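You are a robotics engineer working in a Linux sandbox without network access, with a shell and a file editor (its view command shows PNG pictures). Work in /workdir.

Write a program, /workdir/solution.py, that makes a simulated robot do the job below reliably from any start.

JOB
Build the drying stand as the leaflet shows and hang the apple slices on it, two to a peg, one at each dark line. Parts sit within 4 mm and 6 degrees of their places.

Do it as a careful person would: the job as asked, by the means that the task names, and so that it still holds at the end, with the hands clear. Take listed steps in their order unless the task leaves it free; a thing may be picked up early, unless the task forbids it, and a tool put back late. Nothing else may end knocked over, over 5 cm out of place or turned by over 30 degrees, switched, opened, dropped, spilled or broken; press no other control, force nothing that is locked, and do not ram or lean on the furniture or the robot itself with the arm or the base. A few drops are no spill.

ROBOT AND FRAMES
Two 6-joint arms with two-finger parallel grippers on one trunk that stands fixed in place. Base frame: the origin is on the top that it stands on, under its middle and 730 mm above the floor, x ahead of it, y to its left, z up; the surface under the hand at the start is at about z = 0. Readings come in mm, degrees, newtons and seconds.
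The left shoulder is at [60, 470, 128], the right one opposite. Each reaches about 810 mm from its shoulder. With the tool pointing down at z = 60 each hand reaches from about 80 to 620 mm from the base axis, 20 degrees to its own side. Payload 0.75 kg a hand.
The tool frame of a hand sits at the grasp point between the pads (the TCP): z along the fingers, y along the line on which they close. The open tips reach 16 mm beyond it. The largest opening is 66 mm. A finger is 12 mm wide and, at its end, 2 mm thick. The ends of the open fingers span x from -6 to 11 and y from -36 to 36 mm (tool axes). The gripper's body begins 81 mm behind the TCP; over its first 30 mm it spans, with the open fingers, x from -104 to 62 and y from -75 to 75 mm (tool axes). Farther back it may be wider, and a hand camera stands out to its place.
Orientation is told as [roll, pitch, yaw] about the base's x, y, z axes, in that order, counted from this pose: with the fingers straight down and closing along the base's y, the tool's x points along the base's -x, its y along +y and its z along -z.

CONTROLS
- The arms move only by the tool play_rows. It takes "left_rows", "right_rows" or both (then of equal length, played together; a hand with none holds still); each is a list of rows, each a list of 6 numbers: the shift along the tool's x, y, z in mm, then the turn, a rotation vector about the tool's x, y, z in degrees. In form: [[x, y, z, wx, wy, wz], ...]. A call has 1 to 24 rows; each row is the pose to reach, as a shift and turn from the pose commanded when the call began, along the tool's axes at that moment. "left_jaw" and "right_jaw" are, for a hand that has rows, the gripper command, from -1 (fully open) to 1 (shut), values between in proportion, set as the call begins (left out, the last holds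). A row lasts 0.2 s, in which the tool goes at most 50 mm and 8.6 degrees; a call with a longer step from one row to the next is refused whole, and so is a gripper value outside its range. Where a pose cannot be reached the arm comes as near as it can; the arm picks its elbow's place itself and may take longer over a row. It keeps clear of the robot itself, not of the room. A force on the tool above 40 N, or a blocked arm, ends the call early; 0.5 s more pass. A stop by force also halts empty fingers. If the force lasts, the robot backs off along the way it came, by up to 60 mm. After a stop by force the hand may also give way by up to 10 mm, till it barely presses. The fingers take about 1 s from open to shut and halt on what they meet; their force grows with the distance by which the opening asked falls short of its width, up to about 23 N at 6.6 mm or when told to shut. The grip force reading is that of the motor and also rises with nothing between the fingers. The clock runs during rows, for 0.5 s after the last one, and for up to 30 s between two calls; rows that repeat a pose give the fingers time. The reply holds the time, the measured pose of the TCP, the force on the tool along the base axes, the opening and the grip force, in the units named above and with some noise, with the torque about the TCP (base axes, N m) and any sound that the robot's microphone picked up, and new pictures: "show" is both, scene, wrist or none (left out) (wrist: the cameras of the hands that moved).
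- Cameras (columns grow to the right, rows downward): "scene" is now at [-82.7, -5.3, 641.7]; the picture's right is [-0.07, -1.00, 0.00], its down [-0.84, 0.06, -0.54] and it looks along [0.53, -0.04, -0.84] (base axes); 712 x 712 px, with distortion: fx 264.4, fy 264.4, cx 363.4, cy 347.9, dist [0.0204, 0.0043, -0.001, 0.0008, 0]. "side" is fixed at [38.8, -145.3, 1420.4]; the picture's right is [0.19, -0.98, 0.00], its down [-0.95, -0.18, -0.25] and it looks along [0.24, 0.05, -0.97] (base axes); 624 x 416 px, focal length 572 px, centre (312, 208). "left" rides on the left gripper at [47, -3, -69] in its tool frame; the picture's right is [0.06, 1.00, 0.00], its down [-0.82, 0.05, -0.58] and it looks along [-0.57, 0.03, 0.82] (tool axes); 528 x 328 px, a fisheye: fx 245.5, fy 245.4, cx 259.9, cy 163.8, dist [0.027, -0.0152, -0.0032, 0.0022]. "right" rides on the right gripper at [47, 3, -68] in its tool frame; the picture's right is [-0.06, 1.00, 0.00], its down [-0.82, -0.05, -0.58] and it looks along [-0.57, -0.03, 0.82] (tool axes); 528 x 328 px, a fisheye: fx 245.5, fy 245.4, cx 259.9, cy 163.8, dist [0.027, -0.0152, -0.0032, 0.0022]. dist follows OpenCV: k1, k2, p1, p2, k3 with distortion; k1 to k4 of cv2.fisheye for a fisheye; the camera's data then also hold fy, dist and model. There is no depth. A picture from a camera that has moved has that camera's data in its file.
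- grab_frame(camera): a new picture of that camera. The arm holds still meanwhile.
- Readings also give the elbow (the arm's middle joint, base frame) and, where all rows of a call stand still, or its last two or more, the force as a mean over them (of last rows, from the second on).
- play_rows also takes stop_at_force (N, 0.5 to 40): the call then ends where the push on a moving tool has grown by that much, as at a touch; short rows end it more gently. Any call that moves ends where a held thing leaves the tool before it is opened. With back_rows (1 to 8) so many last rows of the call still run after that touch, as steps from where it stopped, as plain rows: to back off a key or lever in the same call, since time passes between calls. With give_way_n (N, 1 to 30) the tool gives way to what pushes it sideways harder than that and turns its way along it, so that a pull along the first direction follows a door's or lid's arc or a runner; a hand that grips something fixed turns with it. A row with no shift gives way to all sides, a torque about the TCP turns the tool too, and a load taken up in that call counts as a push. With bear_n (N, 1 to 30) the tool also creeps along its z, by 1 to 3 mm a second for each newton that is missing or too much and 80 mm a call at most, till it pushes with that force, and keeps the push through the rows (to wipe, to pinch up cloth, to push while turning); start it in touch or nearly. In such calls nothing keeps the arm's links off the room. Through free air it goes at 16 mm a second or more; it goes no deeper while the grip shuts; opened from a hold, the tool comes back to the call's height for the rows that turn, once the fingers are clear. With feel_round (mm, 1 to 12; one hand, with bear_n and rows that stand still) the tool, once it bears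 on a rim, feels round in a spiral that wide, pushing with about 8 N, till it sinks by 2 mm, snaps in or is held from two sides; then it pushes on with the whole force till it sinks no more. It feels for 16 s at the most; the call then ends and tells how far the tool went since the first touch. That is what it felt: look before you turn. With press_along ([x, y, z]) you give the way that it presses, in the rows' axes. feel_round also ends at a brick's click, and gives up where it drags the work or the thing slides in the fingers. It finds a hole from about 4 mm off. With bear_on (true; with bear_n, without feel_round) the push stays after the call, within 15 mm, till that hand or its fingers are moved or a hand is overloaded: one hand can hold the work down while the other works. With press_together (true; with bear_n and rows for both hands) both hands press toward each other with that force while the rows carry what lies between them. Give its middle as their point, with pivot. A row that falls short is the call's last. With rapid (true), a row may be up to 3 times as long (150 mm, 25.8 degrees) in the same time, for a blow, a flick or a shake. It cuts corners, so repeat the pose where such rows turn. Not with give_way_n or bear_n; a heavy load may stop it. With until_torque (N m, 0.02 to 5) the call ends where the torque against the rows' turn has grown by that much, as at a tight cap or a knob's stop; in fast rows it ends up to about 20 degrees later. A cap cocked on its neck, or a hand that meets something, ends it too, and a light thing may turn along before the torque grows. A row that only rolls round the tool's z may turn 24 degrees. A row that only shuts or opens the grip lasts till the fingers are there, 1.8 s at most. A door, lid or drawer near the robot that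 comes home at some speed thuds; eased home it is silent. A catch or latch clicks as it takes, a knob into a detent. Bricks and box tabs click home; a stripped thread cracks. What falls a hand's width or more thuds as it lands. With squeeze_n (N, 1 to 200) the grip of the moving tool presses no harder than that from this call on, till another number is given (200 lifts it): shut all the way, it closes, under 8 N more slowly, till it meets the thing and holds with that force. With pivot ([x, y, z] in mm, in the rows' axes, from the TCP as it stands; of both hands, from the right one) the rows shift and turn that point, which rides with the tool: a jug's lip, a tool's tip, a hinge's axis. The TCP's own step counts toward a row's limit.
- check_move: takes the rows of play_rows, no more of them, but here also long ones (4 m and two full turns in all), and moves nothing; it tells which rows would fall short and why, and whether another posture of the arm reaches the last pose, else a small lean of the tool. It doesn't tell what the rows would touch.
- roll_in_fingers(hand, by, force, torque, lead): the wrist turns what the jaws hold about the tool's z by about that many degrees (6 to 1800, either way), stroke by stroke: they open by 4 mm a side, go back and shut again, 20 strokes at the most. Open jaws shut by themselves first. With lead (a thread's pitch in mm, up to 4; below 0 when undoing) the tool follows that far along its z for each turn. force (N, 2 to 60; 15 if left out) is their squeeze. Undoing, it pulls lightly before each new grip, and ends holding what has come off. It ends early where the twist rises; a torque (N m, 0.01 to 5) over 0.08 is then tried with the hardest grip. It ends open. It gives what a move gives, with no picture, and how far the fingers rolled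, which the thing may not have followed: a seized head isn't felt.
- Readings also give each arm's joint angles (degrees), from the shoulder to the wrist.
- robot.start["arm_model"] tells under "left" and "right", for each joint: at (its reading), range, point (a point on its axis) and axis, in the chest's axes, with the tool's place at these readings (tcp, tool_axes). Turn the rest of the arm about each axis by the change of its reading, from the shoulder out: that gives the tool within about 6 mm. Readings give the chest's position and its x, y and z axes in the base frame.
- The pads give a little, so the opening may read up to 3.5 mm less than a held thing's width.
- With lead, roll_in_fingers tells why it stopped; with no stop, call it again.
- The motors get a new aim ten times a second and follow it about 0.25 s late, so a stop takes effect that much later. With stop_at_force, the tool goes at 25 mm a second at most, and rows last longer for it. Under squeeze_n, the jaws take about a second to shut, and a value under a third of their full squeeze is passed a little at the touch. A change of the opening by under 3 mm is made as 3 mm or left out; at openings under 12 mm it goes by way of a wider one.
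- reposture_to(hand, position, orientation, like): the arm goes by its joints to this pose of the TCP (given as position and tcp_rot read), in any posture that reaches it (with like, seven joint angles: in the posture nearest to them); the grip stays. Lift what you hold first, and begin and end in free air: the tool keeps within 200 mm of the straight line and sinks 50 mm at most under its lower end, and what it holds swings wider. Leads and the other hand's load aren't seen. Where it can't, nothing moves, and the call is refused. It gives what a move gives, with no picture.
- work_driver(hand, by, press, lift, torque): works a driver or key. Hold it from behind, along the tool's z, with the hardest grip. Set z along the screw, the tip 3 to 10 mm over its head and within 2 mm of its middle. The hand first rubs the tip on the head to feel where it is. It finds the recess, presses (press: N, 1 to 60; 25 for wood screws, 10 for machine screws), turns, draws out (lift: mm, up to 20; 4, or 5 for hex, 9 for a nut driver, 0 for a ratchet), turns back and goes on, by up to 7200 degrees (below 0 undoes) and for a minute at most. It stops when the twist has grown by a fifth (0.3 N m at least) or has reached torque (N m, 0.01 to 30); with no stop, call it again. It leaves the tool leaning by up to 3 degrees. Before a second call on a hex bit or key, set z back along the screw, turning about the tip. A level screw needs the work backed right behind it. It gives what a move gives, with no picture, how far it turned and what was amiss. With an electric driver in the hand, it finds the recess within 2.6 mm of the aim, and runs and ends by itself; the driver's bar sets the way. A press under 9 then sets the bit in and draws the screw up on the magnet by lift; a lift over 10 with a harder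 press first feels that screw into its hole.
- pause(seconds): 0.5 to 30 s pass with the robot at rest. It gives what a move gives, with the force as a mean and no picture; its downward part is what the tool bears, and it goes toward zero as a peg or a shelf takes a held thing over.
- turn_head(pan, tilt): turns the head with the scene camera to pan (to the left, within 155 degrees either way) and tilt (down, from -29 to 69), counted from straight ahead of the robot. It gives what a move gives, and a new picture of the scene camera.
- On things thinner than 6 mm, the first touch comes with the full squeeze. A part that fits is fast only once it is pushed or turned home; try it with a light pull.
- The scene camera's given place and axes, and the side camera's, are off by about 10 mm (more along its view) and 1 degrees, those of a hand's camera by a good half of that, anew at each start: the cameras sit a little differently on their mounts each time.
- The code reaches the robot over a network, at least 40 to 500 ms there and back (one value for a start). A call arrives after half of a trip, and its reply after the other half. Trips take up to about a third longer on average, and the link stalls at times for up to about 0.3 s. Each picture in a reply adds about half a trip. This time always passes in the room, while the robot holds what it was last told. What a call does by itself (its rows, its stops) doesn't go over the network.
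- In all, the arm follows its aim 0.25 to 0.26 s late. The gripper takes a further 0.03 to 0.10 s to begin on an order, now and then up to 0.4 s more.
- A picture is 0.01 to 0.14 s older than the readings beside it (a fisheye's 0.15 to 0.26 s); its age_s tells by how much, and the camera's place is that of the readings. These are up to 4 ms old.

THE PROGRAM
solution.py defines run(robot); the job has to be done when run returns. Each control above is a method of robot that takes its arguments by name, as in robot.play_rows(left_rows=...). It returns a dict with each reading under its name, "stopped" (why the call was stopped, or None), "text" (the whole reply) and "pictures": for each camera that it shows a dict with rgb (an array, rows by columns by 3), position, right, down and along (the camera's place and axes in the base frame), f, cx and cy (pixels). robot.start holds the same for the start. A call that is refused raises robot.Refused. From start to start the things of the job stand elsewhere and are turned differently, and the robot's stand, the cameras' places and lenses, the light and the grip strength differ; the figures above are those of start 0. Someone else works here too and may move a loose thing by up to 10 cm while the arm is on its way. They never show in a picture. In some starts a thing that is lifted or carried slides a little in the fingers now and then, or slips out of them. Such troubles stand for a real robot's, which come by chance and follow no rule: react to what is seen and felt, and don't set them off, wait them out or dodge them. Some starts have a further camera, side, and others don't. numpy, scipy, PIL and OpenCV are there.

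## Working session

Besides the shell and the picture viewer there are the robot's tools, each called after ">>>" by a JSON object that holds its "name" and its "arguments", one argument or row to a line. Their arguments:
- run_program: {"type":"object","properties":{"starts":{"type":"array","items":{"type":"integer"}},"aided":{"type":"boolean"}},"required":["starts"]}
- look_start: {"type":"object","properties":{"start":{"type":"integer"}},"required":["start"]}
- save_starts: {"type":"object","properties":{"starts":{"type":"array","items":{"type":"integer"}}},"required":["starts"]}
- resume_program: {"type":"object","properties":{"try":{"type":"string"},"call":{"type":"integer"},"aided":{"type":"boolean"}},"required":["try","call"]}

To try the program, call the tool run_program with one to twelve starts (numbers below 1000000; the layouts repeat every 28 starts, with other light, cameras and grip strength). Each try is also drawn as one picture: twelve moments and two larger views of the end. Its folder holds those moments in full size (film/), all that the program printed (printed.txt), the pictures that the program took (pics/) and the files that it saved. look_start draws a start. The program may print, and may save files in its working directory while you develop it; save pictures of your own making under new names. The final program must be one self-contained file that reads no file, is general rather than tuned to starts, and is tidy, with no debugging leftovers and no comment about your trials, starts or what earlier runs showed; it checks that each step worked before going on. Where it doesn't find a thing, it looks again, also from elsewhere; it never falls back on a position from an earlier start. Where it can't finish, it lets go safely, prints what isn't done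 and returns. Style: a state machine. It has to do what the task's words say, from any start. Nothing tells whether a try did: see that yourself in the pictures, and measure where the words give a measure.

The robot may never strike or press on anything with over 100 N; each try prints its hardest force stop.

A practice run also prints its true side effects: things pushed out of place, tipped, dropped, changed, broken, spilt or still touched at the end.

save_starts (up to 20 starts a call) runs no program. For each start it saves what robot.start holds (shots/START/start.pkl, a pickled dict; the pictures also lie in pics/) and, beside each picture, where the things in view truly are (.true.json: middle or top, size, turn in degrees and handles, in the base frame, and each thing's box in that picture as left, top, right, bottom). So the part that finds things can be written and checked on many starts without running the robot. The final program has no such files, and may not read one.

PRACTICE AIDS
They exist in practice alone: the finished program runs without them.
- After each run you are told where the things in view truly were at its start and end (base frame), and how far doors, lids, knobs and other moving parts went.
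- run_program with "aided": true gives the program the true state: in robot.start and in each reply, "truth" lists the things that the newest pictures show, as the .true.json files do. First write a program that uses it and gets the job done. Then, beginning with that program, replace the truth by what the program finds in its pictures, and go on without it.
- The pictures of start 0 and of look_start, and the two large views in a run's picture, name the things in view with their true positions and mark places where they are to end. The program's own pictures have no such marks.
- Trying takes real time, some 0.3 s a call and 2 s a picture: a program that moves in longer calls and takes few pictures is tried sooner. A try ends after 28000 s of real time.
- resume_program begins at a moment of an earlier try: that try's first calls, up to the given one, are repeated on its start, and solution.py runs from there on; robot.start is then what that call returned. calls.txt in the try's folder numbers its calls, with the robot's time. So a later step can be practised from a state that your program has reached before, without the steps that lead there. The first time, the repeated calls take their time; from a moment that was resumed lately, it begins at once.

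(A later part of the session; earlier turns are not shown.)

```bash
cd /workdir; sed -n 150,235p src/b_shapes.py; cat src/e_search.py src/f_plan.py
```

```text
    shape.rounded_box((-160, 160), (-85, 85), (0, BOARD_TOP), 5.6)
    shape.box((-150, 150), (-75, 75), (0, BOARD_TOP))
    x, y, z = (-22.4, 22.4), (SOCKET_Y - 28.4, SOCKET_Y + 28.4), (BOARD_TOP, SOCKET_TOP)
    for side in (-1, 1):
        for chamfer in (0, 1.8):
            height = (BOARD_TOP, SOCKET_TOP - 2 + chamfer / 0.9)
            shape.box((side * (12.4 + chamfer), side * 22.4), y, height)
            shape.box(x, (SOCKET_Y + side * (18.4 + chamfer), SOCKET_Y + side * 28.4), height)
    shape.rectangle(x, y, SOCKET_TOP)
    shape.posts(x, y, z)
    shape.rectangle((-14.2, 14.2), (SOCKET_Y - 20.2, SOCKET_Y + 20.2), SOCKET_TOP)
    shape.rectangle((-12.4, 12.4), (SOCKET_Y - 18.4, SOCKET_Y + 18.4), SOCKET_TOP - 2, hollow=True)
    return shape.finish()


def mast_shape():
    """The origin is under the mast; the fork is open along x."""
    shape, x, y, chamfer = Shape(WOOD), (-12, 12), (-18, 18), MAST_HEIGHT - 3
    shape.box(x, y, (0, FORK_FLOOR))
    shape.rectangle(x, y, 0)
    shape.posts(x, y, (0, chamfer))
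    shape.posts(x, (-7.4, 7.4), (FORK_FLOOR, chamfer))
    for side in (-1, 1):
        shape.box(x, (side * 7.4, side * 18), (FORK_FLOOR - 1, chamfer))
        shape.box((-10.9, 10.9), (side * 8.8, side * 18), (FORK_FLOOR - 1, MAST_HEIGHT))
        shape.rectangle((-10.9, 10.9), (side * 8.8, side * 18), MAST_HEIGHT)
        shape.line((side * 12, -7.4, FORK_FLOOR), (side * 12, 7.4, FORK_FLOOR))
    return shape.finish()


def bar_shape():
    """The origin is in the middle of the waist; the holes run along y."""
    shape, y, z = Shape(WOOD), (-12, 12), (-15, 15)
    shape.box((-14, 14), (-7, 7), z)
    for side in (-1, 1):
        shape.box((side * 12.5, side * 150), y, z)
        shape.posts((side * 12.5, side * 150), y, z)
        for height in z:
            shape.line((-12.5, side * 7, height), (12.5, side * 7, height))
            shape.line((side * 150, -12, height), (side * 150, 12, height))
            for face in (-1, 1):
                shape.line((side * 12.5, face * 12, height), (side * 150, face * 12, height))
                shape.line((side * 12.5, face * 7, height), (side * 12.5, face * 12, height))
        for x in HOLES:
            shape.ring((x, side * 12, 0), 4.1, hollow=True)
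    return shape.finish()


def peg_shape():
    """The origin is in the shoulder; the tenon points to +y."""
    shape = Shape(WOOD)
    shape.rods = [(5 - PEG_LENGTH, 0, PEG_RADIUS, 0), (-PEG_LENGTH, 0, 3, 0), (-1, TENON - 3, 4, 0), (0, TENON, 2, 0)]
    shape.flanks((-PEG_LENGTH, 5 - PEG_LENGTH), (3, PEG_RADIUS))
    shape.flanks((5 - PEG_LENGTH, 0), (PEG_RADIUS, PEG_RADIUS))
    shape.flanks((0, TENON - 3), (4, 4))
    shape.flanks((TENON - 3, TENON), (4, 2))
    for y, radius in ((-PEG_LENGTH, 3), (0, PEG_RADIUS), (TENON, 2)):
        shape.ring((0, y, 0), radius)
    for line in DARK_LINES:
        shape.band(-line, 0.9, PEG_RADIUS, SHADE)
    return shape.finish()


def slice_shape():
    shape = Shape(FLESH)
    shape.rods = [(-SLICE_HALF, SLICE_HALF, SLICE_RADIUS, CORE_RADIUS)]
    shape.flanks((-SLICE_HALF, SLICE_HALF), (SLICE_RADIUS, SLICE_RADIUS), PEEL)
    shape.band(0, 2.75, SLICE_RADIUS, PEEL)
    for side in (-1, 1):
        for radius in (SLICE_RADIUS, CORE_RADIUS):
            shape.ring((0, side * SLICE_HALF, 0), radius, outward=(0, side, 0))
    return shape.finish()


def rest_shape():
    """The pegs lie along y."""
    shape = Shape(BROWN)
    shape.rounded_box((-85, 85), (-50, 50), (0, 7.7), 2)
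    ends = [-85] + [x + side * 7.3 for x in REST_SLOTS for side in (-1, 1)] + [85]
    for rail in ((-44.5, -34.4), (34.4, 44.5)):
        shape.box((-85, 85), rail, (0, 21))
        for tooth in zip(ends[::2], ends[1::2]):
            shape.box(tooth, rail, (16, 28))
            shape.rectangle(tooth, rail, 28)
    return shape.finish()

from d_world import *

# ---------------------------------------------------------------- finding things afresh

MORE_TINTS = ((BLUE, (-0.3, 0.36, 0.05)), (PEEL, (0.9, -0.15, -0.05)), (BLACK, (-0.04, 0.12, -0.12)))
FAINT_EDGE = 0.02
LABEL = [(x, y, BOARD_TOP) for x, y in ((-56, -68), (56, -68), (56, -52), (-56, -52))]
LOOKALIKES = {WOOD: (SHADE, FLESH), FLESH: (PEEL, WOOD), BLUE: (FLESH, PEEL), BROWN: (WOOD, SHADE)}


def lying(kind, *attitudes):
    """For each attitude, the pose in which a thing rests on the table, with its middle over the origin."""
    corners = [carry(attitude, SHAPES[kind].bounds) for attitude in attitudes]
    return [shift(*-np.r_[ends.mean(0)[:2], ends[:, Z].min()]) @ attitude for ends, attitude in zip(corners, attitudes)]


UPRIGHT, ON_SIDE, ON_END = np.eye(4), turn(X, np.pi / 2), turn(Y, np.pi / 2)
LYING = {"mast": lying("mast", UPRIGHT, ON_SIDE, ON_END), "bar": lying("bar", UPRIGHT, ON_SIDE),
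         "slice": lying("slice", ON_SIDE), **{kind: lying(kind, UPRIGHT) for kind in ("peg", "foot", "rest", "rack")}}
FLIPS = {kind: shift(*SHAPES[kind].middle) @ turn(X, np.array(angles)) @ shift(*-SHAPES[kind].middle)
         for kind, angles in {"mast": (0, np.pi), "peg": (0, np.pi), "bar": (0,), "slice": (0,)}.items()}


def resting(kind):
    """The ways in which a loose part may lie: on the table or on the board; a slice may also stand in the rack."""
    ways = LYING[kind] + [shift(z=BOARD_TOP) @ way for way in LYING[kind]]
    return ways + [shift(z=SLICE_RADIUS + 7)] * (kind == "slice")


class Search:
    """Finds things anywhere in a picture by their colours; what is known already is blanked out."""

    def __init__(self, picture, eye):
        self.picture, self.eye = picture, eye
        tints = picture.tints(0.6)
        table = np.linalg.norm((tints - TINTS[TABLE])[..., :2], axis=-1) < 0.15
        tints = tints + TINTS[TABLE] - np.median(tints[table] if table.any() else TINTS[:1], 0)
        colours, samples = zip(*enumerate(TINTS), *MORE_TINTS)
        self.colours = np.array(colours)[np.argmin([((tints - np.float32(s)) ** 2).sum(-1) for s in samples], 0)]
        self.open = picture.hidden == 0
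        self.fresh = np.zeros(self.open.shape, np.uint8)

    def pixels(self, points):
        return self.picture.pixels(carry(inverse(self.eye), points))

    def on_level(self, pixels, height):
        rays = self.picture.rays(pixels) @ self.eye[:3, :3].T
        return self.eye[:3, 3] + rays * ((height - self.eye[Z, 3]) / np.minimum(rays[:, Z], -0.05))[:, None]

    def patch(self, colour, least):
        """Where the larger patches of a colour would lie on the table."""
        mask = cv2.morphologyEx(((self.colours == colour) & self.open).astype(np.uint8), cv2.MORPH_OPEN, np.ones((7, 7)))
        _, labels, stats, _ = cv2.connectedComponentsWithStats(mask)
        areas = stats[:, cv2.CC_STAT_AREA] * (np.arange(len(stats)) > 0)
        rows, columns = np.nonzero((areas > max(200, least * areas.max()))[labels])
        return self.on_level(np.c_[columns, rows], 0)[:, :2].astype(np.float32)

    def table_outline(self):
        """The corners of the table top, as far as the picture shows it."""
        return cv2.boxPoints(cv2.minAreaRect(self.patch(TABLE, 0.05)))

    def leaflet(self):
        """The leaflet's pose, from the long edge of its white face that is nearest to the camera."""
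        spots = self.patch(WHITE, 0.3)
        if not len(spots):
            return None
        corners = cv2.approxPolyDP(cv2.convexHull(spots), 8, True)[:, 0]
        a, b = max(zip(corners, np.roll(corners, -1, 0)), key=lambda ends: ends[0][Y] - ends[1][Y])
        half = SHAPES["leaflet"].bounds[1]
        return shift(*b) @ turn(Z, np.arctan2(*(b - a)[::-1])) @ shift(-half[X], half[Y])

    def keep_to(self, outline):
        rows, columns = np.mgrid[:self.open.shape[0]:4, :self.open.shape[1]:4]
        spots = self.on_level(np.c_[columns.ravel(), rows.ravel()], 0)
        inside = (inside_outline(outline, spots) > 15).reshape(rows.shape).astype(np.uint8)
        self.open &= cv2.resize(inside, self.open.shape[::-1]) > 0

    def covered(self, world, names):
        """Which pixels these things take up, with a margin."""
        mask = np.zeros(self.open.shape, np.uint8)
        for name, pose in zip(names, world.poses(names)):
            for low, high in SHAPES[kind_of(name)].hull:
                points = self.pixels(carry(pose, list(itertools.product(*np.linspace(low - 3, high + 3, 5).T))))
                cv2.fillConvexPoly(mask, cv2.convexHull(np.clip(points, -3000, 3000).round().astype(np.int32)), 1)
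        return cv2.dilate(mask, np.ones((3, 3))) > 0

    def blank(self, world, names):
        self.open &= ~self.covered(world, names)

    def blank_for(self, kind, world, known):
        """Blanks out what could be taken for a thing of this kind. On the board, only new edges can tell of it."""
        colour = SHAPES[kind].colour
        self.keep_to(world.table)
        self.blank(world, [name for name in known if SHAPES[kind_of(name)].colour in (colour, WHITE, *LOOKALIKES[colour])])
        old = self.picture.hidden | self.covered(world, [name for name in known if name != "foot"])
        edges = Edges(self.picture, [(SHAPES["foot"], inverse(self.eye) @ world.pose("foot"))], 1)
        old[tuple(edges.pixels.round().astype(int).T[::-1])] = 1
        cv2.fillConvexPoly(old, self.pixels(carry(world.pose("foot"), LABEL)).clip(-3000, 3000).astype(np.int32), 1)
        self.fresh = self.covered(world, ["foot"]) & (cv2.dilate(old, np.ones((5, 5))) == 0) & (self.colours != TABLE)

    def has_colour(self, shape, pose):
        """Whether most of what shows of a thing at this pose has the thing's colour."""
        points = carry(inverse(self.eye) @ pose, shape.filling(150))
        columns, rows = self.picture.pixels(points[self.picture.shows(points)]).round().astype(int).T
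        return np.isin(self.colours[rows, columns], (shape.colour, *LOOKALIKES[shape.colour])).sum() > 0.7 * len(rows)

    def rater(self, shape):
        """A function that tells, with some blur, how much the picture speaks for a thing at each of many poses."""
        odds = (((self.colours == shape.colour) + np.float32(0.6) * np.isin(self.colours, LOOKALIKES[shape.colour])) * self.open
                - (self.colours == TABLE) * (self.picture.hidden == 0))
        down, right = np.gradient(self.picture.tints(0.6)[..., 2])
        grain = (right + 1j * down) ** 2 / np.maximum(right ** 2 + down ** 2, FAINT_EDGE ** 2) * self.fresh
        maps = np.pad(np.dstack([odds, grain.real, grain.imag])[1:-1, 1:-1], ((1, 1), (1, 1), (0, 0))).astype(np.float32)
        solid = np.r_[shape.filling(80), RANDOM.choice(shape.points, 80)]
        lengths = np.bincount(shape.piece)[shape.piece]
        rim = RANDOM.choice(np.nonzero(lengths > 0.4 * lengths.max())[0], 80)

        def rate(poses, blur):
            blurred, views = cv2.GaussianBlur(maps, (0, 0), blur), inverse(self.eye) @ poses
            score = sample(blurred, self.picture.pixels(carry(views, solid)))[..., 0].mean(1)
            if self.fresh.any():
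                points, along = carry(views, shape.points[rim]), shape.along[rim] @ np.swapaxes(views[:, :3, :3], 1, 2)
                points += shape.radius[rim, None] * unit(np.cross(along, points))
                pixels = self.picture.pixels(points)
                tangent = unit(self.picture.pixels(points + 0.1 * along) - pixels) @ (1, -1j)
                score -= (sample(blurred, pixels) @ (0, 1, 1j) * tangent ** 2).real.mean(1)
            return score

        return rate


def find(searches, kind, ways, count=1, loose=0, near=None):
    """For each way to lie, the best poses of a thing that is shifted and turned; if loose, also raised and tilted.

    The search starts from the thing's colour in the first picture, and from all round a point that it may be near.
    """
    shape, first, found = SHAPES[kind], searches[0], []
    raters, centre = [search.rater(shape) for search in searches], shift(*-shape.middle)
    freedom = np.array([1, 1, loose, loose, loose, 1]) / np.repeat([1, shape.size], 3)
    spots = np.argwhere((first.colours == shape.colour) & first.open)[:, ::-1]
    for way in ways if len(spots) or near is not None else ():
        tries = turn(Z, RANDOM.uniform(-np.pi, np.pi, 5000)) @ way
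        shown = carry(tries, RANDOM.choice(shape.points, (len(tries), 1)))[:, 0]
        seeds = [first.on_level(RANDOM.choice(spots, len(tries)), shown[:, Z])] if len(spots) else []
        seeds += [] if near is None else [RANDOM.normal(near, 70, shown.shape)]
        tries = np.concatenate([shift(*(seed - shown)[:, :2].T) @ tries for seed in seeds]) @ inverse(centre)
        for scale in (25, 15, 10, 6, 4, 3, 2, 1):
            scores = sum(rate(tries @ centre, 0.6 + 0.1 * scale) for rate in raters)
            chosen = distinct(tries[:, :3, 3], scores, 15 + scale if scale > 1 else 0.7 * shape.size, 25)
            best, tries = tries[chosen], np.repeat(tries[chosen], 30, 0)
            steps = twist(RANDOM.normal(0, scale * freedom, (len(tries), 6)))
            tries = np.r_[best, frame(steps[:, :3, :3] @ tries[:, :3, :3], steps[:, :3, 3] + tries[:, :3, 3])]
        found += list(zip(scores[chosen], best @ centre))[:count]
    return [pose for _, pose in sorted(found, key=lambda entry: -entry[0])]


def distinct(places, scores, apart, count):
    """The numbers of the best scores whose places lie apart from each other."""
    chosen, scores = [], scores.copy()
    while len(chosen) < count and scores.max() > -np.inf:
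        chosen.append(scores.argmax())
        scores[np.linalg.norm(places - places[chosen[-1]], axis=1) < apart] = -np.inf
    return chosen


def inside_outline(outline, points):
    """How far points lie inside each side of a convex outline, at the least."""
    sides = unit(np.roll(outline, 1, 0) - outline) @ np.array([[0, 1.0], [-1, 0]])
    sides *= np.sign(((outline.mean(0) - outline) * sides).sum(1))[:, None]
    return ((points[..., None, :2] - outline) * sides).sum(-1).min(-1)
from e_search import *

# ---------------------------------------------------------------- planning moves

ROOMY = 40
TRAVEL_MARGIN = 22
JOINT_LEVERS = np.array([500, 500, 400, 150, 200, 100])
BODY_BALLS = np.array([(x, y, -88, 22) for x in (-15, 15) for y in (-60, -30, 0, 30, 60)]
                      + [(-5, 0, -120, 38), (0, 0, -160, 46), (0, 0, -200, 48), (-90, 0, -118, 34),
                         (-50, 0, -125, 25), (52, 0, -78, 19), (42, 0, -100, 24)], float)
LINK_BALLS = {1: np.array([(0, 0, z, 50) for z in (215, 290)], float),
              2: np.array([(x, 0, 0, 50) for x in (0, 60, 120, 180, 240)], float)}


def gripper_balls(opening):
    """Balls (x, y, z, radius) that fill the gripper."""
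    balls = [(22, 17, -52, 12)]
    for depth in (1.5, 7, 15, 26, 41, 59, 76):
        (x0, x1), y = finger_section(depth)
        radius = np.ptp(y) / 2
        balls += [(x, np.mean(y), 16 - depth, radius) for x in np.linspace(x0 + radius, x1 - radius, 3)]
    balls = np.array(balls) + (0, opening / 2, 0, 0)
    return np.r_[balls, balls * (1, -1, 1, 1), BODY_BALLS]


def load_balls(shape, seat):
    """Balls that cover a held thing."""
    size = np.ptp(shape.bounds, axis=0)
    counts = np.ceil(size / max(size.min(), 12) - 0.3).astype(int)
    cells = (np.array(list(np.ndindex(*counts))) + 0.5) * size / counts + shape.bounds[0]
    return np.c_[carry(seat, cells), np.full(len(cells), 0.7 * (size / counts).max())]


class Space:
    """The free room of one arm, with its fingers opened so far and with what it holds."""

    def __init__(self, world, hand, opening, ignore=(), other_arm=True):
        self.hand, self.wall = hand, np.inf if world.table is None else np.sort(world.table[:, X])[2:].mean()
        held = world.children(hand)
        self.balls = np.concatenate([gripper_balls(opening)] + [
            load_balls(SHAPES[kind_of(name)], world.seat[name]) for name in held if name not in ignore])
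        names = [name for name in world.things() if name not in held and name not in ignore]
        self.bodies = [(SHAPES[kind_of(name)], pose) for name, pose in zip(names, world.poses(names))]
        self.bodies += [(TRUNK_SHAPE, np.eye(4))] + (world.arm_bodies(OTHER[hand]) if other_arm else [])

    def clearance(self, joints):
        """For each posture: the least distance to anything, ROOMY at the most."""
        frames = links(self.hand, joints)
        parts = [(frames[-1], self.balls)] + [(frames[link], balls) for link, balls in LINK_BALLS.items()]
        centres = np.concatenate([carry(pose, balls[:, :3]) for pose, balls in parts], -2)
        radii = np.concatenate([balls[:, 3] for _, balls in parts]) + 0 * centres[..., Z]
        free = np.minimum(np.minimum(centres[..., Z], self.wall - centres[..., X]) - radii, ROOMY)
        for shape, pose in self.bodies:
            local = carry(inverse(pose), centres)
            near = np.maximum(shape.bounds[0] - local, local - shape.bounds[1]).max(-1) < radii + free
            free[near] = np.minimum(free[near], shape.distance(local[near]) - radii[near])
        return free.min(-1)

    def route(self, start, goal):
        """Postures from start to goal with free straight ways between them; None if there are none."""
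        ends = np.array([start, goal])
        slack = np.minimum(self.clearance(ends), TRAVEL_MARGIN) - 2
        tools = forward(self.hand, ends)
        raised = solve(self.hand, np.concatenate([shift(z=np.array([40, 90, 160])) @ tools[:, None],
                                                  tools[:, None] @ shift(z=np.array([-40, -90]))], 1)).reshape(-1, 6)
        for count, widening in ((0, 0.15), (60, 0.15), (300, 0.1), (300, 0.02)):
            blend = start + RANDOM.uniform(0, 1, (count, 1)) * (goal - start)
            nodes = np.r_[raised, blend + RANDOM.normal((0, -15, 0, 0, 0, 0), (20, 20, 20, 15, 20, 30), (count, 6)) * DEG]
            nodes = np.r_[ends, nodes[(leeway(nodes) > 0) & (self.clearance(nodes) > TRAVEL_MARGIN)]]
            costs, proved = 30 + np.linalg.norm((nodes[:, None] - nodes) * JOINT_LEVERS, axis=-1), set()
            for _ in range(150):
                lengths, before = dijkstra(costs, indices=0, return_predecessors=True)
                if np.isinf(lengths[1]):
                    break
                chain = [1]
                while chain[0]:
                    chain.insert(0, before[chain[0]])
                for a, b in set(zip(chain, chain[1:])) - proved:
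                    if not self.passable(nodes[a], nodes[b], ends, slack, widening):
                        costs[a, b] = np.inf
                        break
                    proved.add((a, b))
                else:
                    return nodes[chain]
        return None

    def passable(self, a, b, ends, slack, widening):
        """The margin may be smaller only near the ends of the whole route."""
        way = np.linspace(a, b, int(np.linalg.norm((b - a) * JOINT_LEVERS) / 12) + 2)
        from_ends = np.linalg.norm((way[:, None] - ends) * JOINT_LEVERS, axis=-1)
        return (self.clearance(way) >= np.minimum((slack + widening * from_ends).min(1), TRAVEL_MARGIN)).all()
```

```bash
cd /workdir; cat src/g_arms.py src/h_grips.py
```

```text
from f_plan import *

# ---------------------------------------------------------------- moving and looking

FRICTION = np.array([0.3, 0.5, 0.38, 0.16, 0.12, 0.3]) * DEG
STILL = 0.12 / JOINT_LEVERS
OPEN = 66
CAMERA_MOUNT = spread((3.6, 3.6, 6.5), 0.4)
HEAD_MOUNT = spread((7, 7, 12), 0.8)


class Trouble(Exception):
    """A step did not go as planned."""


def read_tool(reply, hand):
    rotation = Rotation.from_euler("xyz", reply[hand + "_tcp_rot"], degrees=True).as_matrix()
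    return frame(rotation, reply[hand + "_position"]) @ TOOL_DOWN


class Drive:
    """Learns how far each soft joint stays off its command: by a bias, and by friction against its way."""

    def __init__(self, hand):
        self.hand, self.command, self.aim, self.way = hand, None, None, np.zeros(6)
        self.play = np.c_[np.zeros(6), FRICTION]
        self.cov = np.tile(np.diag([0.3, 0.08]) ** 2 * DEG ** 2, (6, 1, 1))

    def command_for(self, joints, way):
        return joints - sag(self.hand, joints) - self.play[:, 0] + way * self.play[:, 1]

    def learn(self, before, after, moving):
        travel = abs(after - before) + 0.3 * np.linalg.norm(after - before)
        self.cov += np.diag([1, 0.03]) * (0.025 * DEG + 0.3 * DEG * np.sqrt(np.minimum(travel, 0.5)))[:, None, None] ** 2
        rows = np.c_[np.ones(6), -self.way]
        surprise = self.command_for(after, self.way) - self.command
        lever = np.einsum("jab,jb->ja", self.cov, rows)
        gain = moving[:, None] * lever / ((lever * rows).sum(1) + (0.08 * DEG) ** 2)[:, None]
        self.play += gain * surprise[:, None]
        self.play[:, 1] = np.clip(self.play[:, 1], 0.2 * FRICTION, 3 * FRICTION)
        self.cov -= gain[:, :, None] * lever[:, None]


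class Body:
    """The robot's arms, grippers and cameras, in terms of where the tools truly are."""

    def __init__(self, robot, world):
        self.robot, self.world = robot, world
        self.drives = {hand: Drive(hand) for hand in HANDS}
        self.read(robot.start)

    def read(self, reply):
        self.reply = reply
        for hand in HANDS:
            self.world.read_joints(hand, solve(hand, read_tool(reply, hand)))
            self.world.opening[hand] = reply[hand + "_grip_width"]

    def anchor(self, hand, joints):
        """Commands a posture outright, so that the command is known again."""
        drive = self.drives[hand]
        command = drive.command_for(joints, 0)
        tool = forward(hand, command)
        angles = Rotation.from_matrix((tool @ TOOL_DOWN)[:3, :3]).as_euler("xyz", degrees=True)
        self.read(self.robot.reposture_to(hand=hand, position=tool[:3, 3].tolist(), orientation=angles.tolist(),
                                          like=np.insert(command * MIRROR[hand] / DEG, 2, 0).tolist()))
        drive.command, drive.aim, drive.way = command, joints, np.zeros(6)

    def play(self, hand, commands, **options):
        drive = self.drives[hand]
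        for first in range(0, len(commands), 24):
            part = np.array(commands[first:first + 24])
            rows = [untwist(step) / np.repeat([1, DEG], 3) for step in inverse(forward(hand, drive.command)) @ forward(hand, part)]
            self.read(self.robot.play_rows(**{hand + "_rows": np.array(rows).tolist()},
                                           **(options if first + 24 >= len(commands) else {})))
            drive.command = part[-1]
            if self.reply["stopped"] or "out of reach" in self.reply["text"]:
                drive.command = None
                raise Trouble(f"the {hand} arm was stopped: {self.reply['stopped'] or 'out of reach'}")

    def follow(self, hand, postures, speed, free=True, **options):
        """Moves through postures, as the joints should read them, by at most speed mm in a row.

        A free move starts from where the arm is and teaches its drive; one in contact goes on from the last aim.
        """
        drive = self.drives[hand]
        if drive.command is None:
            self.anchor(hand, self.world.joints[hand])
        before = self.world.joints[hand]
        commands, moving = [drive.command], np.zeros(6, bool)
        for last, joints in zip([before if free else drive.aim, *postures], postures):
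            if leeway(joints) < min(-2.5, leeway(last) - 0.5):
                raise Trouble(f"the {hand} arm can't reach there")
            moving |= abs(joints - last) > STILL
            drive.way = np.where(abs(joints - last) > STILL, np.sign(joints - last), drive.way * moving)
            commands.append(drive.command_for(joints, drive.way))
        drive.aim = postures[-1]
        self.play(hand, paced(hand, np.array(commands), speed) + [commands[-1]] * 2, **options)
        if free:
            drive.learn(before, self.world.joints[hand], moving)

    def slide(self, hand, tool, speed=12, free=True, **options):
        """Moves the tool straight to a pose."""
        start = self.world.true_tool(hand, self.world.joints[hand] if free else self.drives[hand].aim)
        self.follow(hand, [self.world.joints_for(hand, pose) for pose in between(start, tool)], speed, free, **options)

    def settle(self, hand, tool, spot=np.eye(4), within=(0.7, 0.7, 1.2)):
        """Slides to a pose and corrects what the soft joints leave, till a spot of the tool is within so many mm."""
        for attempt in range(10):
            miss = untwist(inverse(tool @ spot) @ self.world.pose(hand) @ spot)
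            if max(np.linalg.norm(miss[:3] / within), np.linalg.norm(miss[3:]) / (0.6 * DEG)) < 1 + attempt / 10:
                break
            self.slide(hand, tool)

    def creep(self, hand, tool, spot, within):
        """Goes on toward a pose with no joint turning back, so that none jumps about within its play.

        The errors of a spot of the tool are weighed against each other by the twist that is within bounds.
        """
        drive, joints = self.drives[hand], self.world.joints[hand]
        miss = untwist(inverse(self.world.pose(hand) @ spot) @ tool @ spot)
        motion = adjoint(inverse(spot)) @ jacobian(hand, joints) * drive.way
        step = drive.way * nnls(motion / within[:, None], miss / within)[0]
        drive.play[:, 0] += drive.command_for(joints, drive.way) - drive.command
        drive.aim, command = joints + step, drive.command + step
        self.play(hand, paced(hand, np.array([drive.command, command]), 3) + [command] * 2)

    def travel(self, hand, tool, ignore=(), **options):
        """Moves the tool to a pose on a way that keeps clear of everything."""
        world = self.world
        space = Space(world, hand, world.opening[hand], ignore)
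        route = space.route(solve(hand, world.pose(hand)), solve(hand, tool))
        if route is None:
            raise Trouble(f"the {hand} arm finds no free way")
        way = np.concatenate([np.linspace(a, b, int(abs(b - a).max() / 0.15) + 2)[1:] for a, b in zip(route, route[1:])])
        self.follow(hand, [world.joints_for(hand, pose) for pose in forward(hand, way)],
                    28 if world.children(hand) else 40, **options)

    def relax(self, hand):
        """Takes the pull off the joints, so that the arm stays where it is."""
        self.drives[hand].aim = self.world.joints[hand]
        self.follow(hand, [self.world.joints[hand]], 12, False)

    def grip(self, hand, opening, squeeze=200):
        self.play(hand, [self.drives[hand].command] * 5, squeeze_n=squeeze, **{hand + "_jaw": max(1 - 2 * opening / OPEN, -1)})

    def picture(self, camera):
        """A picture from the head, or from a hand that stands still."""
        if camera == "scene":
            picture = Picture(self.robot.grab_frame(camera=camera)["pictures"][camera])
            self.world.head = picture.pose
            return picture
        hand = self.world.parent[camera]
        self.play(hand, [self.drives[hand].command], show="wrist")
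        picture = Picture(self.reply["pictures"][hand])
        picture.hide_fingers(inverse(self.world.seat[camera]), self.world.opening[hand])
        return picture


def paced(hand, commands, speed):
    """Rows along a path of commands that start and end gently."""
    tools = forward(hand, commands)
    steps = [max(distance, 6.5 * angle, 1e-6) for distance, angle in map(gap, tools, tools[1:])]
    along = np.r_[0, np.cumsum(np.maximum(steps, abs(np.diff(commands, axis=0)).max(1) * 200))]
    count = int(np.ceil(along[-1] / speed)) + 2 * (along[-1] > 2 * speed)
    strides = np.minimum(np.minimum(np.arange(1, count + 1), np.arange(count, 0, -1)) / 3, 1)
    marks = np.cumsum(strides) / strides.sum() * along[-1]
    return list(np.stack([np.interp(marks, along, column) for column in commands.T], 1))
from g_arms import *

# ---------------------------------------------------------------- places, grips and the choice between them

HANG = CORE_RADIUS - PEG_RADIUS
UP, FRONT = np.array([0, 0, 1.0]), np.array([0, -1.0, 0])
HALF_TURNS = turn(Z, np.array([0, np.pi]))
ROLLS = turn(Y, np.arange(0, 360, 15) * DEG)
SYMMETRIES = {"foot": HALF_TURNS[:1], "mast": HALF_TURNS, "bar": np.r_[HALF_TURNS, HALF_TURNS @ turn(X, np.pi)],
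              "peg": ROLLS, "slice": np.r_[ROLLS, ROLLS @ HALF_TURNS[1]]}

# A part goes to its seat on the place named "on"; it meets that part "depth" before, coming from the side "out".
# It first stops "aside" of that line where it would hide its place from the hand's camera.
Place = collections.namedtuple("Place", "kind on seat out depth aside", defaults=[np.zeros(3)])
PLACES = {"socket": Place("mast", "ground", shift(0, SOCKET_Y, BOARD_TOP), UP, SOCKET_TOP - BOARD_TOP),
          "fork": Place("bar", "socket", shift(z=FORK_FLOOR + 15), UP, MAST_HEIGHT - FORK_FLOOR, 30 * FRONT)}
for hole, hole_x in enumerate(HOLES, 1):
    PLACES[f"hole {hole}"] = Place("peg", "fork", shift(hole_x, -12), FRONT, TENON)
    for row, line in zip(("inner", "outer"), DARK_LINES):
        PLACES[f"{row} line of peg {hole}"] = Place("slice", f"hole {hole}", shift(0, -line, -HANG), FRONT,
                                                    PEG_LENGTH - line + SLICE_HALF)
STAND_OFF = 20
SLANTS = collections.defaultdict(lambda: (0,), slice=(0, -20, 20))


def working_order(foot):
    """The places in the leaflet's order: far pegs first, and slices in turns that keep the bar in balance."""
    first, last = np.linalg.norm(carry(foot, [(HOLES[0], 0, 0), (HOLES[-1], 0, 0)]) - SHOULDER["right"], axis=1)
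    holes = (1, 2, 3, 4) if first > last else (4, 3, 2, 1)
    return (["socket", "fork"] + [f"hole {hole}" for hole in holes]
            + [f"{row} line of peg {holes[i]}" for row in ("inner", "outer") for i in (2, 0, 3, 1)])


def way_in(place, copy, slant, out):
    """A part's pose on its base while it is so far out. A slice is held clear of its peg, and may start slanted."""
    offset = place.out * out + place.aside * (out >= place.depth + STAND_OFF) + UP * HANG * (place.kind == "slice")
    return shift(*offset) @ place.seat @ copy @ turn(X, slant * DEG * np.clip(out / place.depth, 0, 1))


# The tool's pose on a part, the part's width there, the opening to come with, and whether it leaves the joint free.
Grip = collections.namedtuple("Grip", "pose width opening cost fits")


def make_grip(point, side, lean, short, width, opening, cost, fits=True, way=UPRIGHT):
    """From above a part that lies this way, turned by side and leant about the closing line; short of the point."""
    pose = shift(*point) @ inverse(way) @ turn(Z, side * DEG) @ TOOL_DOWN @ turn(Y, lean * DEG) @ shift(z=-short)
    return Grip(pose, width, opening, cost, fits)


def blindness(y, side, lean):
    """The cost of a grip on a peg whose camera doesn't see well beyond the tenon."""
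    return 7 if side > 0 or y < -50 else max(TENON + 14 - y - 50 / np.cos(lean * DEG), 0) / 3


GRIPS = {
    "mast": [make_grip((0, 0, 124), 0, lean, 8, 36, 62, cost)
             for lean, cost in ((-30, 2), (-15, 0.5), (0, 0), (10, 1), (75, 3), (90, 3))]
    + [make_grip((0, 0, height), side, lean, 8, width, 62, 3, lean > 70)
       for height in (70, 95) for side, width in ((0, 36), (90, 24)) for lean in (-90, -60, 45, 60, 75, 90)],
    "bar": [make_grip((x, 0, 2), 0, lean, 8, 24, 52, abs(lean) / 30 + (x < 0) * 2)
            for x in (30, -30) for lean in (-45, -30, -15, 0, 15, 30, 45)]
    + [make_grip((x, 0, 0), 0, lean, 8, 30, 56, 5, False, ON_SIDE) for x in (35, -35) for lean in (-30, 0, 30)],
    "peg": [make_grip((0, y, 0), side, lean, short, 11, 28, blindness(y, side, lean) + abs(lean - 40) / 25 + short / 4, y > -50)
            for y in (-21, -34, -74) for side in (-90, 90) for lean in (-35, -20, 0, 15, 30, 38, 45, 60) for short in (6, 12)],
    "slice": [make_grip((0, 0, 21), 0, lean, short, 8, 24, cost) for lean, short, cost in ((-30, 9, 2), (0, 9, 0), (30, 9, 2), (0, 13, 4))]
    + [make_grip((0, 0, 21.2), 0, lean, 14, 20, 30, 5, False, ON_SIDE) for lean in (-20, 0, 20)]}

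Plan = collections.namedtuple("Plan", "cost hand grip copy slant", defaults=[None, 0])
PASSING, MISSING = 8, 3
LIFT = 45


def rate(space, tools, needs):
    """The cost of each row of tool poses, whose columns need these clearances; infinite where it can't be done."""
    joints = solve(space.hand, tools)
    room = leeway(joints).min(1)
    tightness = (np.maximum(25 - room, 0) / 8) ** 2 + np.maximum(9 - room, 0)
    costs = np.where(room > 0, tightness + tools[:, 0, Z, Z] + 1, np.inf)
    for column, need in enumerate(needs):
        alive = np.isfinite(costs)
        spare = space.clearance(joints[alive, column]) - need
        costs[alive] += np.where(spare > 0, (np.maximum(4 - spare, 0) / 3) ** 2, np.inf)
    return costs


def rate_grips(world, hand, name, grips, poses):
    """The costs, by grip and row of poses, of holding a part at each pose of a row.

    The hand backs off from the first pose; the last one need only be within reach.
    """
    costs = np.full((len(grips), len(poses)), np.inf)
    for opening in {grip.opening for grip in grips}:
        chosen = [i for i, grip in enumerate(grips) if grip.opening == opening]
        tools = (poses @ np.array([grips[i].pose for i in chosen])[:, None, None]).reshape(-1, *poses.shape[1:])
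        tools = np.concatenate([tools[:, :1] @ shift(z=np.array([-25, -60])), tools], 1)
        space = Space(world, hand, opening, world.family(name), other_arm=False)
        costs[chosen] = rate(space, tools, (1, 3) + (0.5,) * (poses.shape[1] - 1)).reshape(len(chosen), -1)
    return costs


def rate_takes(world, hand, name, grips):
    """The costs, by grip and symmetric copy, of lifting a part from where it is."""
    lifts = shift(z=np.array([0, LIFT, -3]))
    return rate_grips(world, hand, name, grips, lifts @ (world.pose(name) @ SYMMETRIES[kind_of(name)])[:, None])


def rate_places(world, hand, name, grips, place, base):
    """The costs, by grip, slant and symmetric copy, of bringing a part home."""
    costs = []
    for slant in SLANTS[place.kind]:
        poses = [base @ way_in(place, SYMMETRIES[place.kind], slant, out)
                 for out in (0, place.depth, place.depth + STAND_OFF, -8)]
        costs.append(rate_grips(world, hand, name, grips, np.stack(poses, 1)) + abs(slant) / 8)
    return np.stack(costs, 1) + np.array([0 if grip.fits else np.inf for grip in grips])[:, None, None]


def crowding(kind, giver):
    """The costs, by a taker's grip and its symmetric copy, of its nearness to a giver that holds the part so."""
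    distances = []
    for grip in GRIPS[kind]:
        balls = gripper_balls(grip.opening)
        tools = inverse(giver.pose) @ SYMMETRIES[kind] @ grip.pose
        distances.append((gripper_shape(giver.opening).distance(carry(tools, balls[:, :3])) - balls[:, 3]).min(-1))
    distances = np.array(distances)
    return np.where(distances > 10, (np.maximum(35 - distances, 0) / 10) ** 2, np.inf)


@functools.lru_cache(None)
def pair_costs(kind):
    return np.array([crowding(kind, grip).min(1) for grip in GRIPS[kind]])


def rate_onward(world, name, place, base, misses, passes):
    """The costs, by hand and grip, of getting a part home with so many hand-overs at the most.

    Each time that a hand has missed the place counts against it.
    """
    grips = GRIPS[place.kind]
    own = np.array([grip.cost for grip in grips])
    costs = {hand: rate_places(world, hand, name, grips, place, base).min((1, 2)) + own + MISSING * misses[hand]
             for hand in HANDS}
    for _ in range(passes):
        costs = {hand: np.minimum(costs[hand], PASSING + own / 2 + (costs[OTHER[hand]] + pair_costs(place.kind)).min(1))
                 for hand in HANDS}
    return costs


def plan_picking(world, name, place, base, misses):
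    """The best way to pick a part for a place, where it goes with that hand or by way of the other."""
    grips, plans = GRIPS[place.kind], []
    for hand, onward in rate_onward(world, name, place, base, misses, 2).items():
        costs = rate_takes(world, hand, name, grips) + onward[:, None]
        best, copy = np.unravel_index(costs.argmin(), costs.shape)
        plans.append(Plan(costs.min(), hand, grips[best], SYMMETRIES[place.kind][copy]))
    return min(plans, key=lambda plan: plan.cost)


def plan_putting(world, hand, name, grip, place, base, misses):
    """The best way on for a part that a hand holds: with that hand, or with another grip of the other."""
    own = rate_places(world, hand, name, [grip], place, base)[0] + MISSING * misses[hand]
    passing = PASSING + rate_onward(world, name, place, base, misses, 1)[OTHER[hand]] + crowding(place.kind, grip).min(1)
    slant, copy = np.unravel_index(own.argmin(), own.shape)
    return min(Plan(own.min(), hand, grip, SYMMETRIES[place.kind][copy], SLANTS[place.kind][slant]),
               Plan(passing.min(), OTHER[hand], GRIPS[place.kind][passing.argmin()]), key=lambda plan: plan.cost)


def plan_retaking(world, name, place, base):
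    """The best way to take hold of a part that sits near its seat."""
    grips, plans = GRIPS[place.kind], []
    for hand in HANDS:
        costs = rate_places(world, hand, name, grips, place, base)[:, 0] + [[grip.cost] for grip in grips]
        best, copy = np.unravel_index(costs.argmin(), costs.shape)
        plans.append(Plan(costs.min(), hand, grips[best], SYMMETRIES[place.kind][copy]))
    return min(plans, key=lambda plan: plan.cost)


def plan_laying(world, hand, name, grip, origin):
    """A pose to leave a held part at: where it came from, or else on a free spot of the table."""
    kind = kind_of(name)
    spots = np.array(list(itertools.product(range(180, 560, 60), range(-480, 500, 80), (10,))), float)
    room = np.min([inside_outline(world.table, spots)] + [SHAPES[kind_of(other)].distance(carry(inverse(world.pose(other)), spots))
                                                          for other in world.things() if other != name], 0)
    spots = spots[np.argsort(abs(np.linalg.norm(spots - SHOULDER[hand], axis=1) - 400) / 4 - np.minimum(room, 150))[:5]]
    laid = [shift(*spot[:2]) @ turn(Z, yaw * DEG) @ way for spot in spots for yaw in range(0, 360, 45) for way in LYING[kind]]
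    for choices in ([origin], *(shift(z=drop) @ laid for drop in (0, 7, 15, 25, 40))):
        poses = (np.array(choices)[:, None] @ SYMMETRIES[kind]).reshape(-1, 4, 4)
        costs = rate_grips(world, hand, name, [grip], shift(z=np.array([0, LIFT, -3])) @ poses[:, None])[0]
        if np.isfinite(costs.min()):
            return poses[costs.argmin()]
    return None


ATTITUDES = np.array([turn(Z, way * DEG) @ turn(Y, tilt * DEG) @ turn(Z, (roll - way) * DEG) @ TOOL_DOWN
                      for tilt in (0, 20, 40, 60) for way in range(0, 360, 30 if tilt else 360) for roll in range(0, 360, 30)])
SIGHT = np.array([-np.sin(20 * DEG), 0, np.cos(20 * DEG)])


def plan_view(world, hand, point, distance, side):
    """A tool pose whose camera sees a point from that far, and as nearly as may be from that side."""
    sights = ATTITUDES[:, :3, :3] @ SIGHT
    tools = frame(position=point - distance * sights) @ ATTITUDES @ shift(*-world.seat[hand + " camera"][:3, 3])
    space = Space(world, hand, world.opening[hand])
    costs = (rate(space, tools[:, None], (TRAVEL_MARGIN + 8,)) + 20 * (1 + sights @ unit(np.array(side, float)))
             + np.linalg.norm((solve(hand, tools) - world.joints[hand]) * JOINT_LEVERS, axis=1) / 300)
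    for best in np.argsort(costs)[:40]:
        eye = shift(*(distance * sights[best] - point))
        depth, _ = cast([(shape, eye @ pose) for shape, pose in space.bodies], sights[best][None])
        if np.isfinite(costs[best]) and depth[0] > distance - 50:
            return tools[best]
    return None


def plan_meeting(world, giver, name, held, grip):
    """Where two hands best meet with a part: the giver's tool pose and the taker's symmetric copy of its grip."""
    taker, kind = OTHER[giver], kind_of(name)
    holds = world.seat[name] @ SYMMETRIES[kind] @ grip.pose
    crowded = crowding(kind, held)[[other is grip for other in GRIPS[kind]]][0]
    spots = shift(*np.array(list(itertools.product((260, 340), (-60, 60), (250, 310)))).T)
    gives = (spots[:, None] @ ATTITUDES).reshape(-1, 4, 4)
    costs = rate(Space(world, giver, world.opening[giver], other_arm=False), gives[:, None], (30,))
    chosen = np.argsort(costs)[:300]
    gives, costs = gives[chosen], costs[chosen, None] + crowded
    takes = (gives[:, None] @ holds)[np.isfinite(costs)]
    costs[np.isfinite(costs)] += rate(Space(world, taker, grip.opening, [name], other_arm=False),
                                      np.stack([takes, takes @ shift(z=-60)], 1), (25, 25))
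    best, copy = np.unravel_index(costs.argmin(), costs.shape)
    return (gives[best], SYMMETRIES[kind][copy]) if np.isfinite(costs[best, copy]) else None
```

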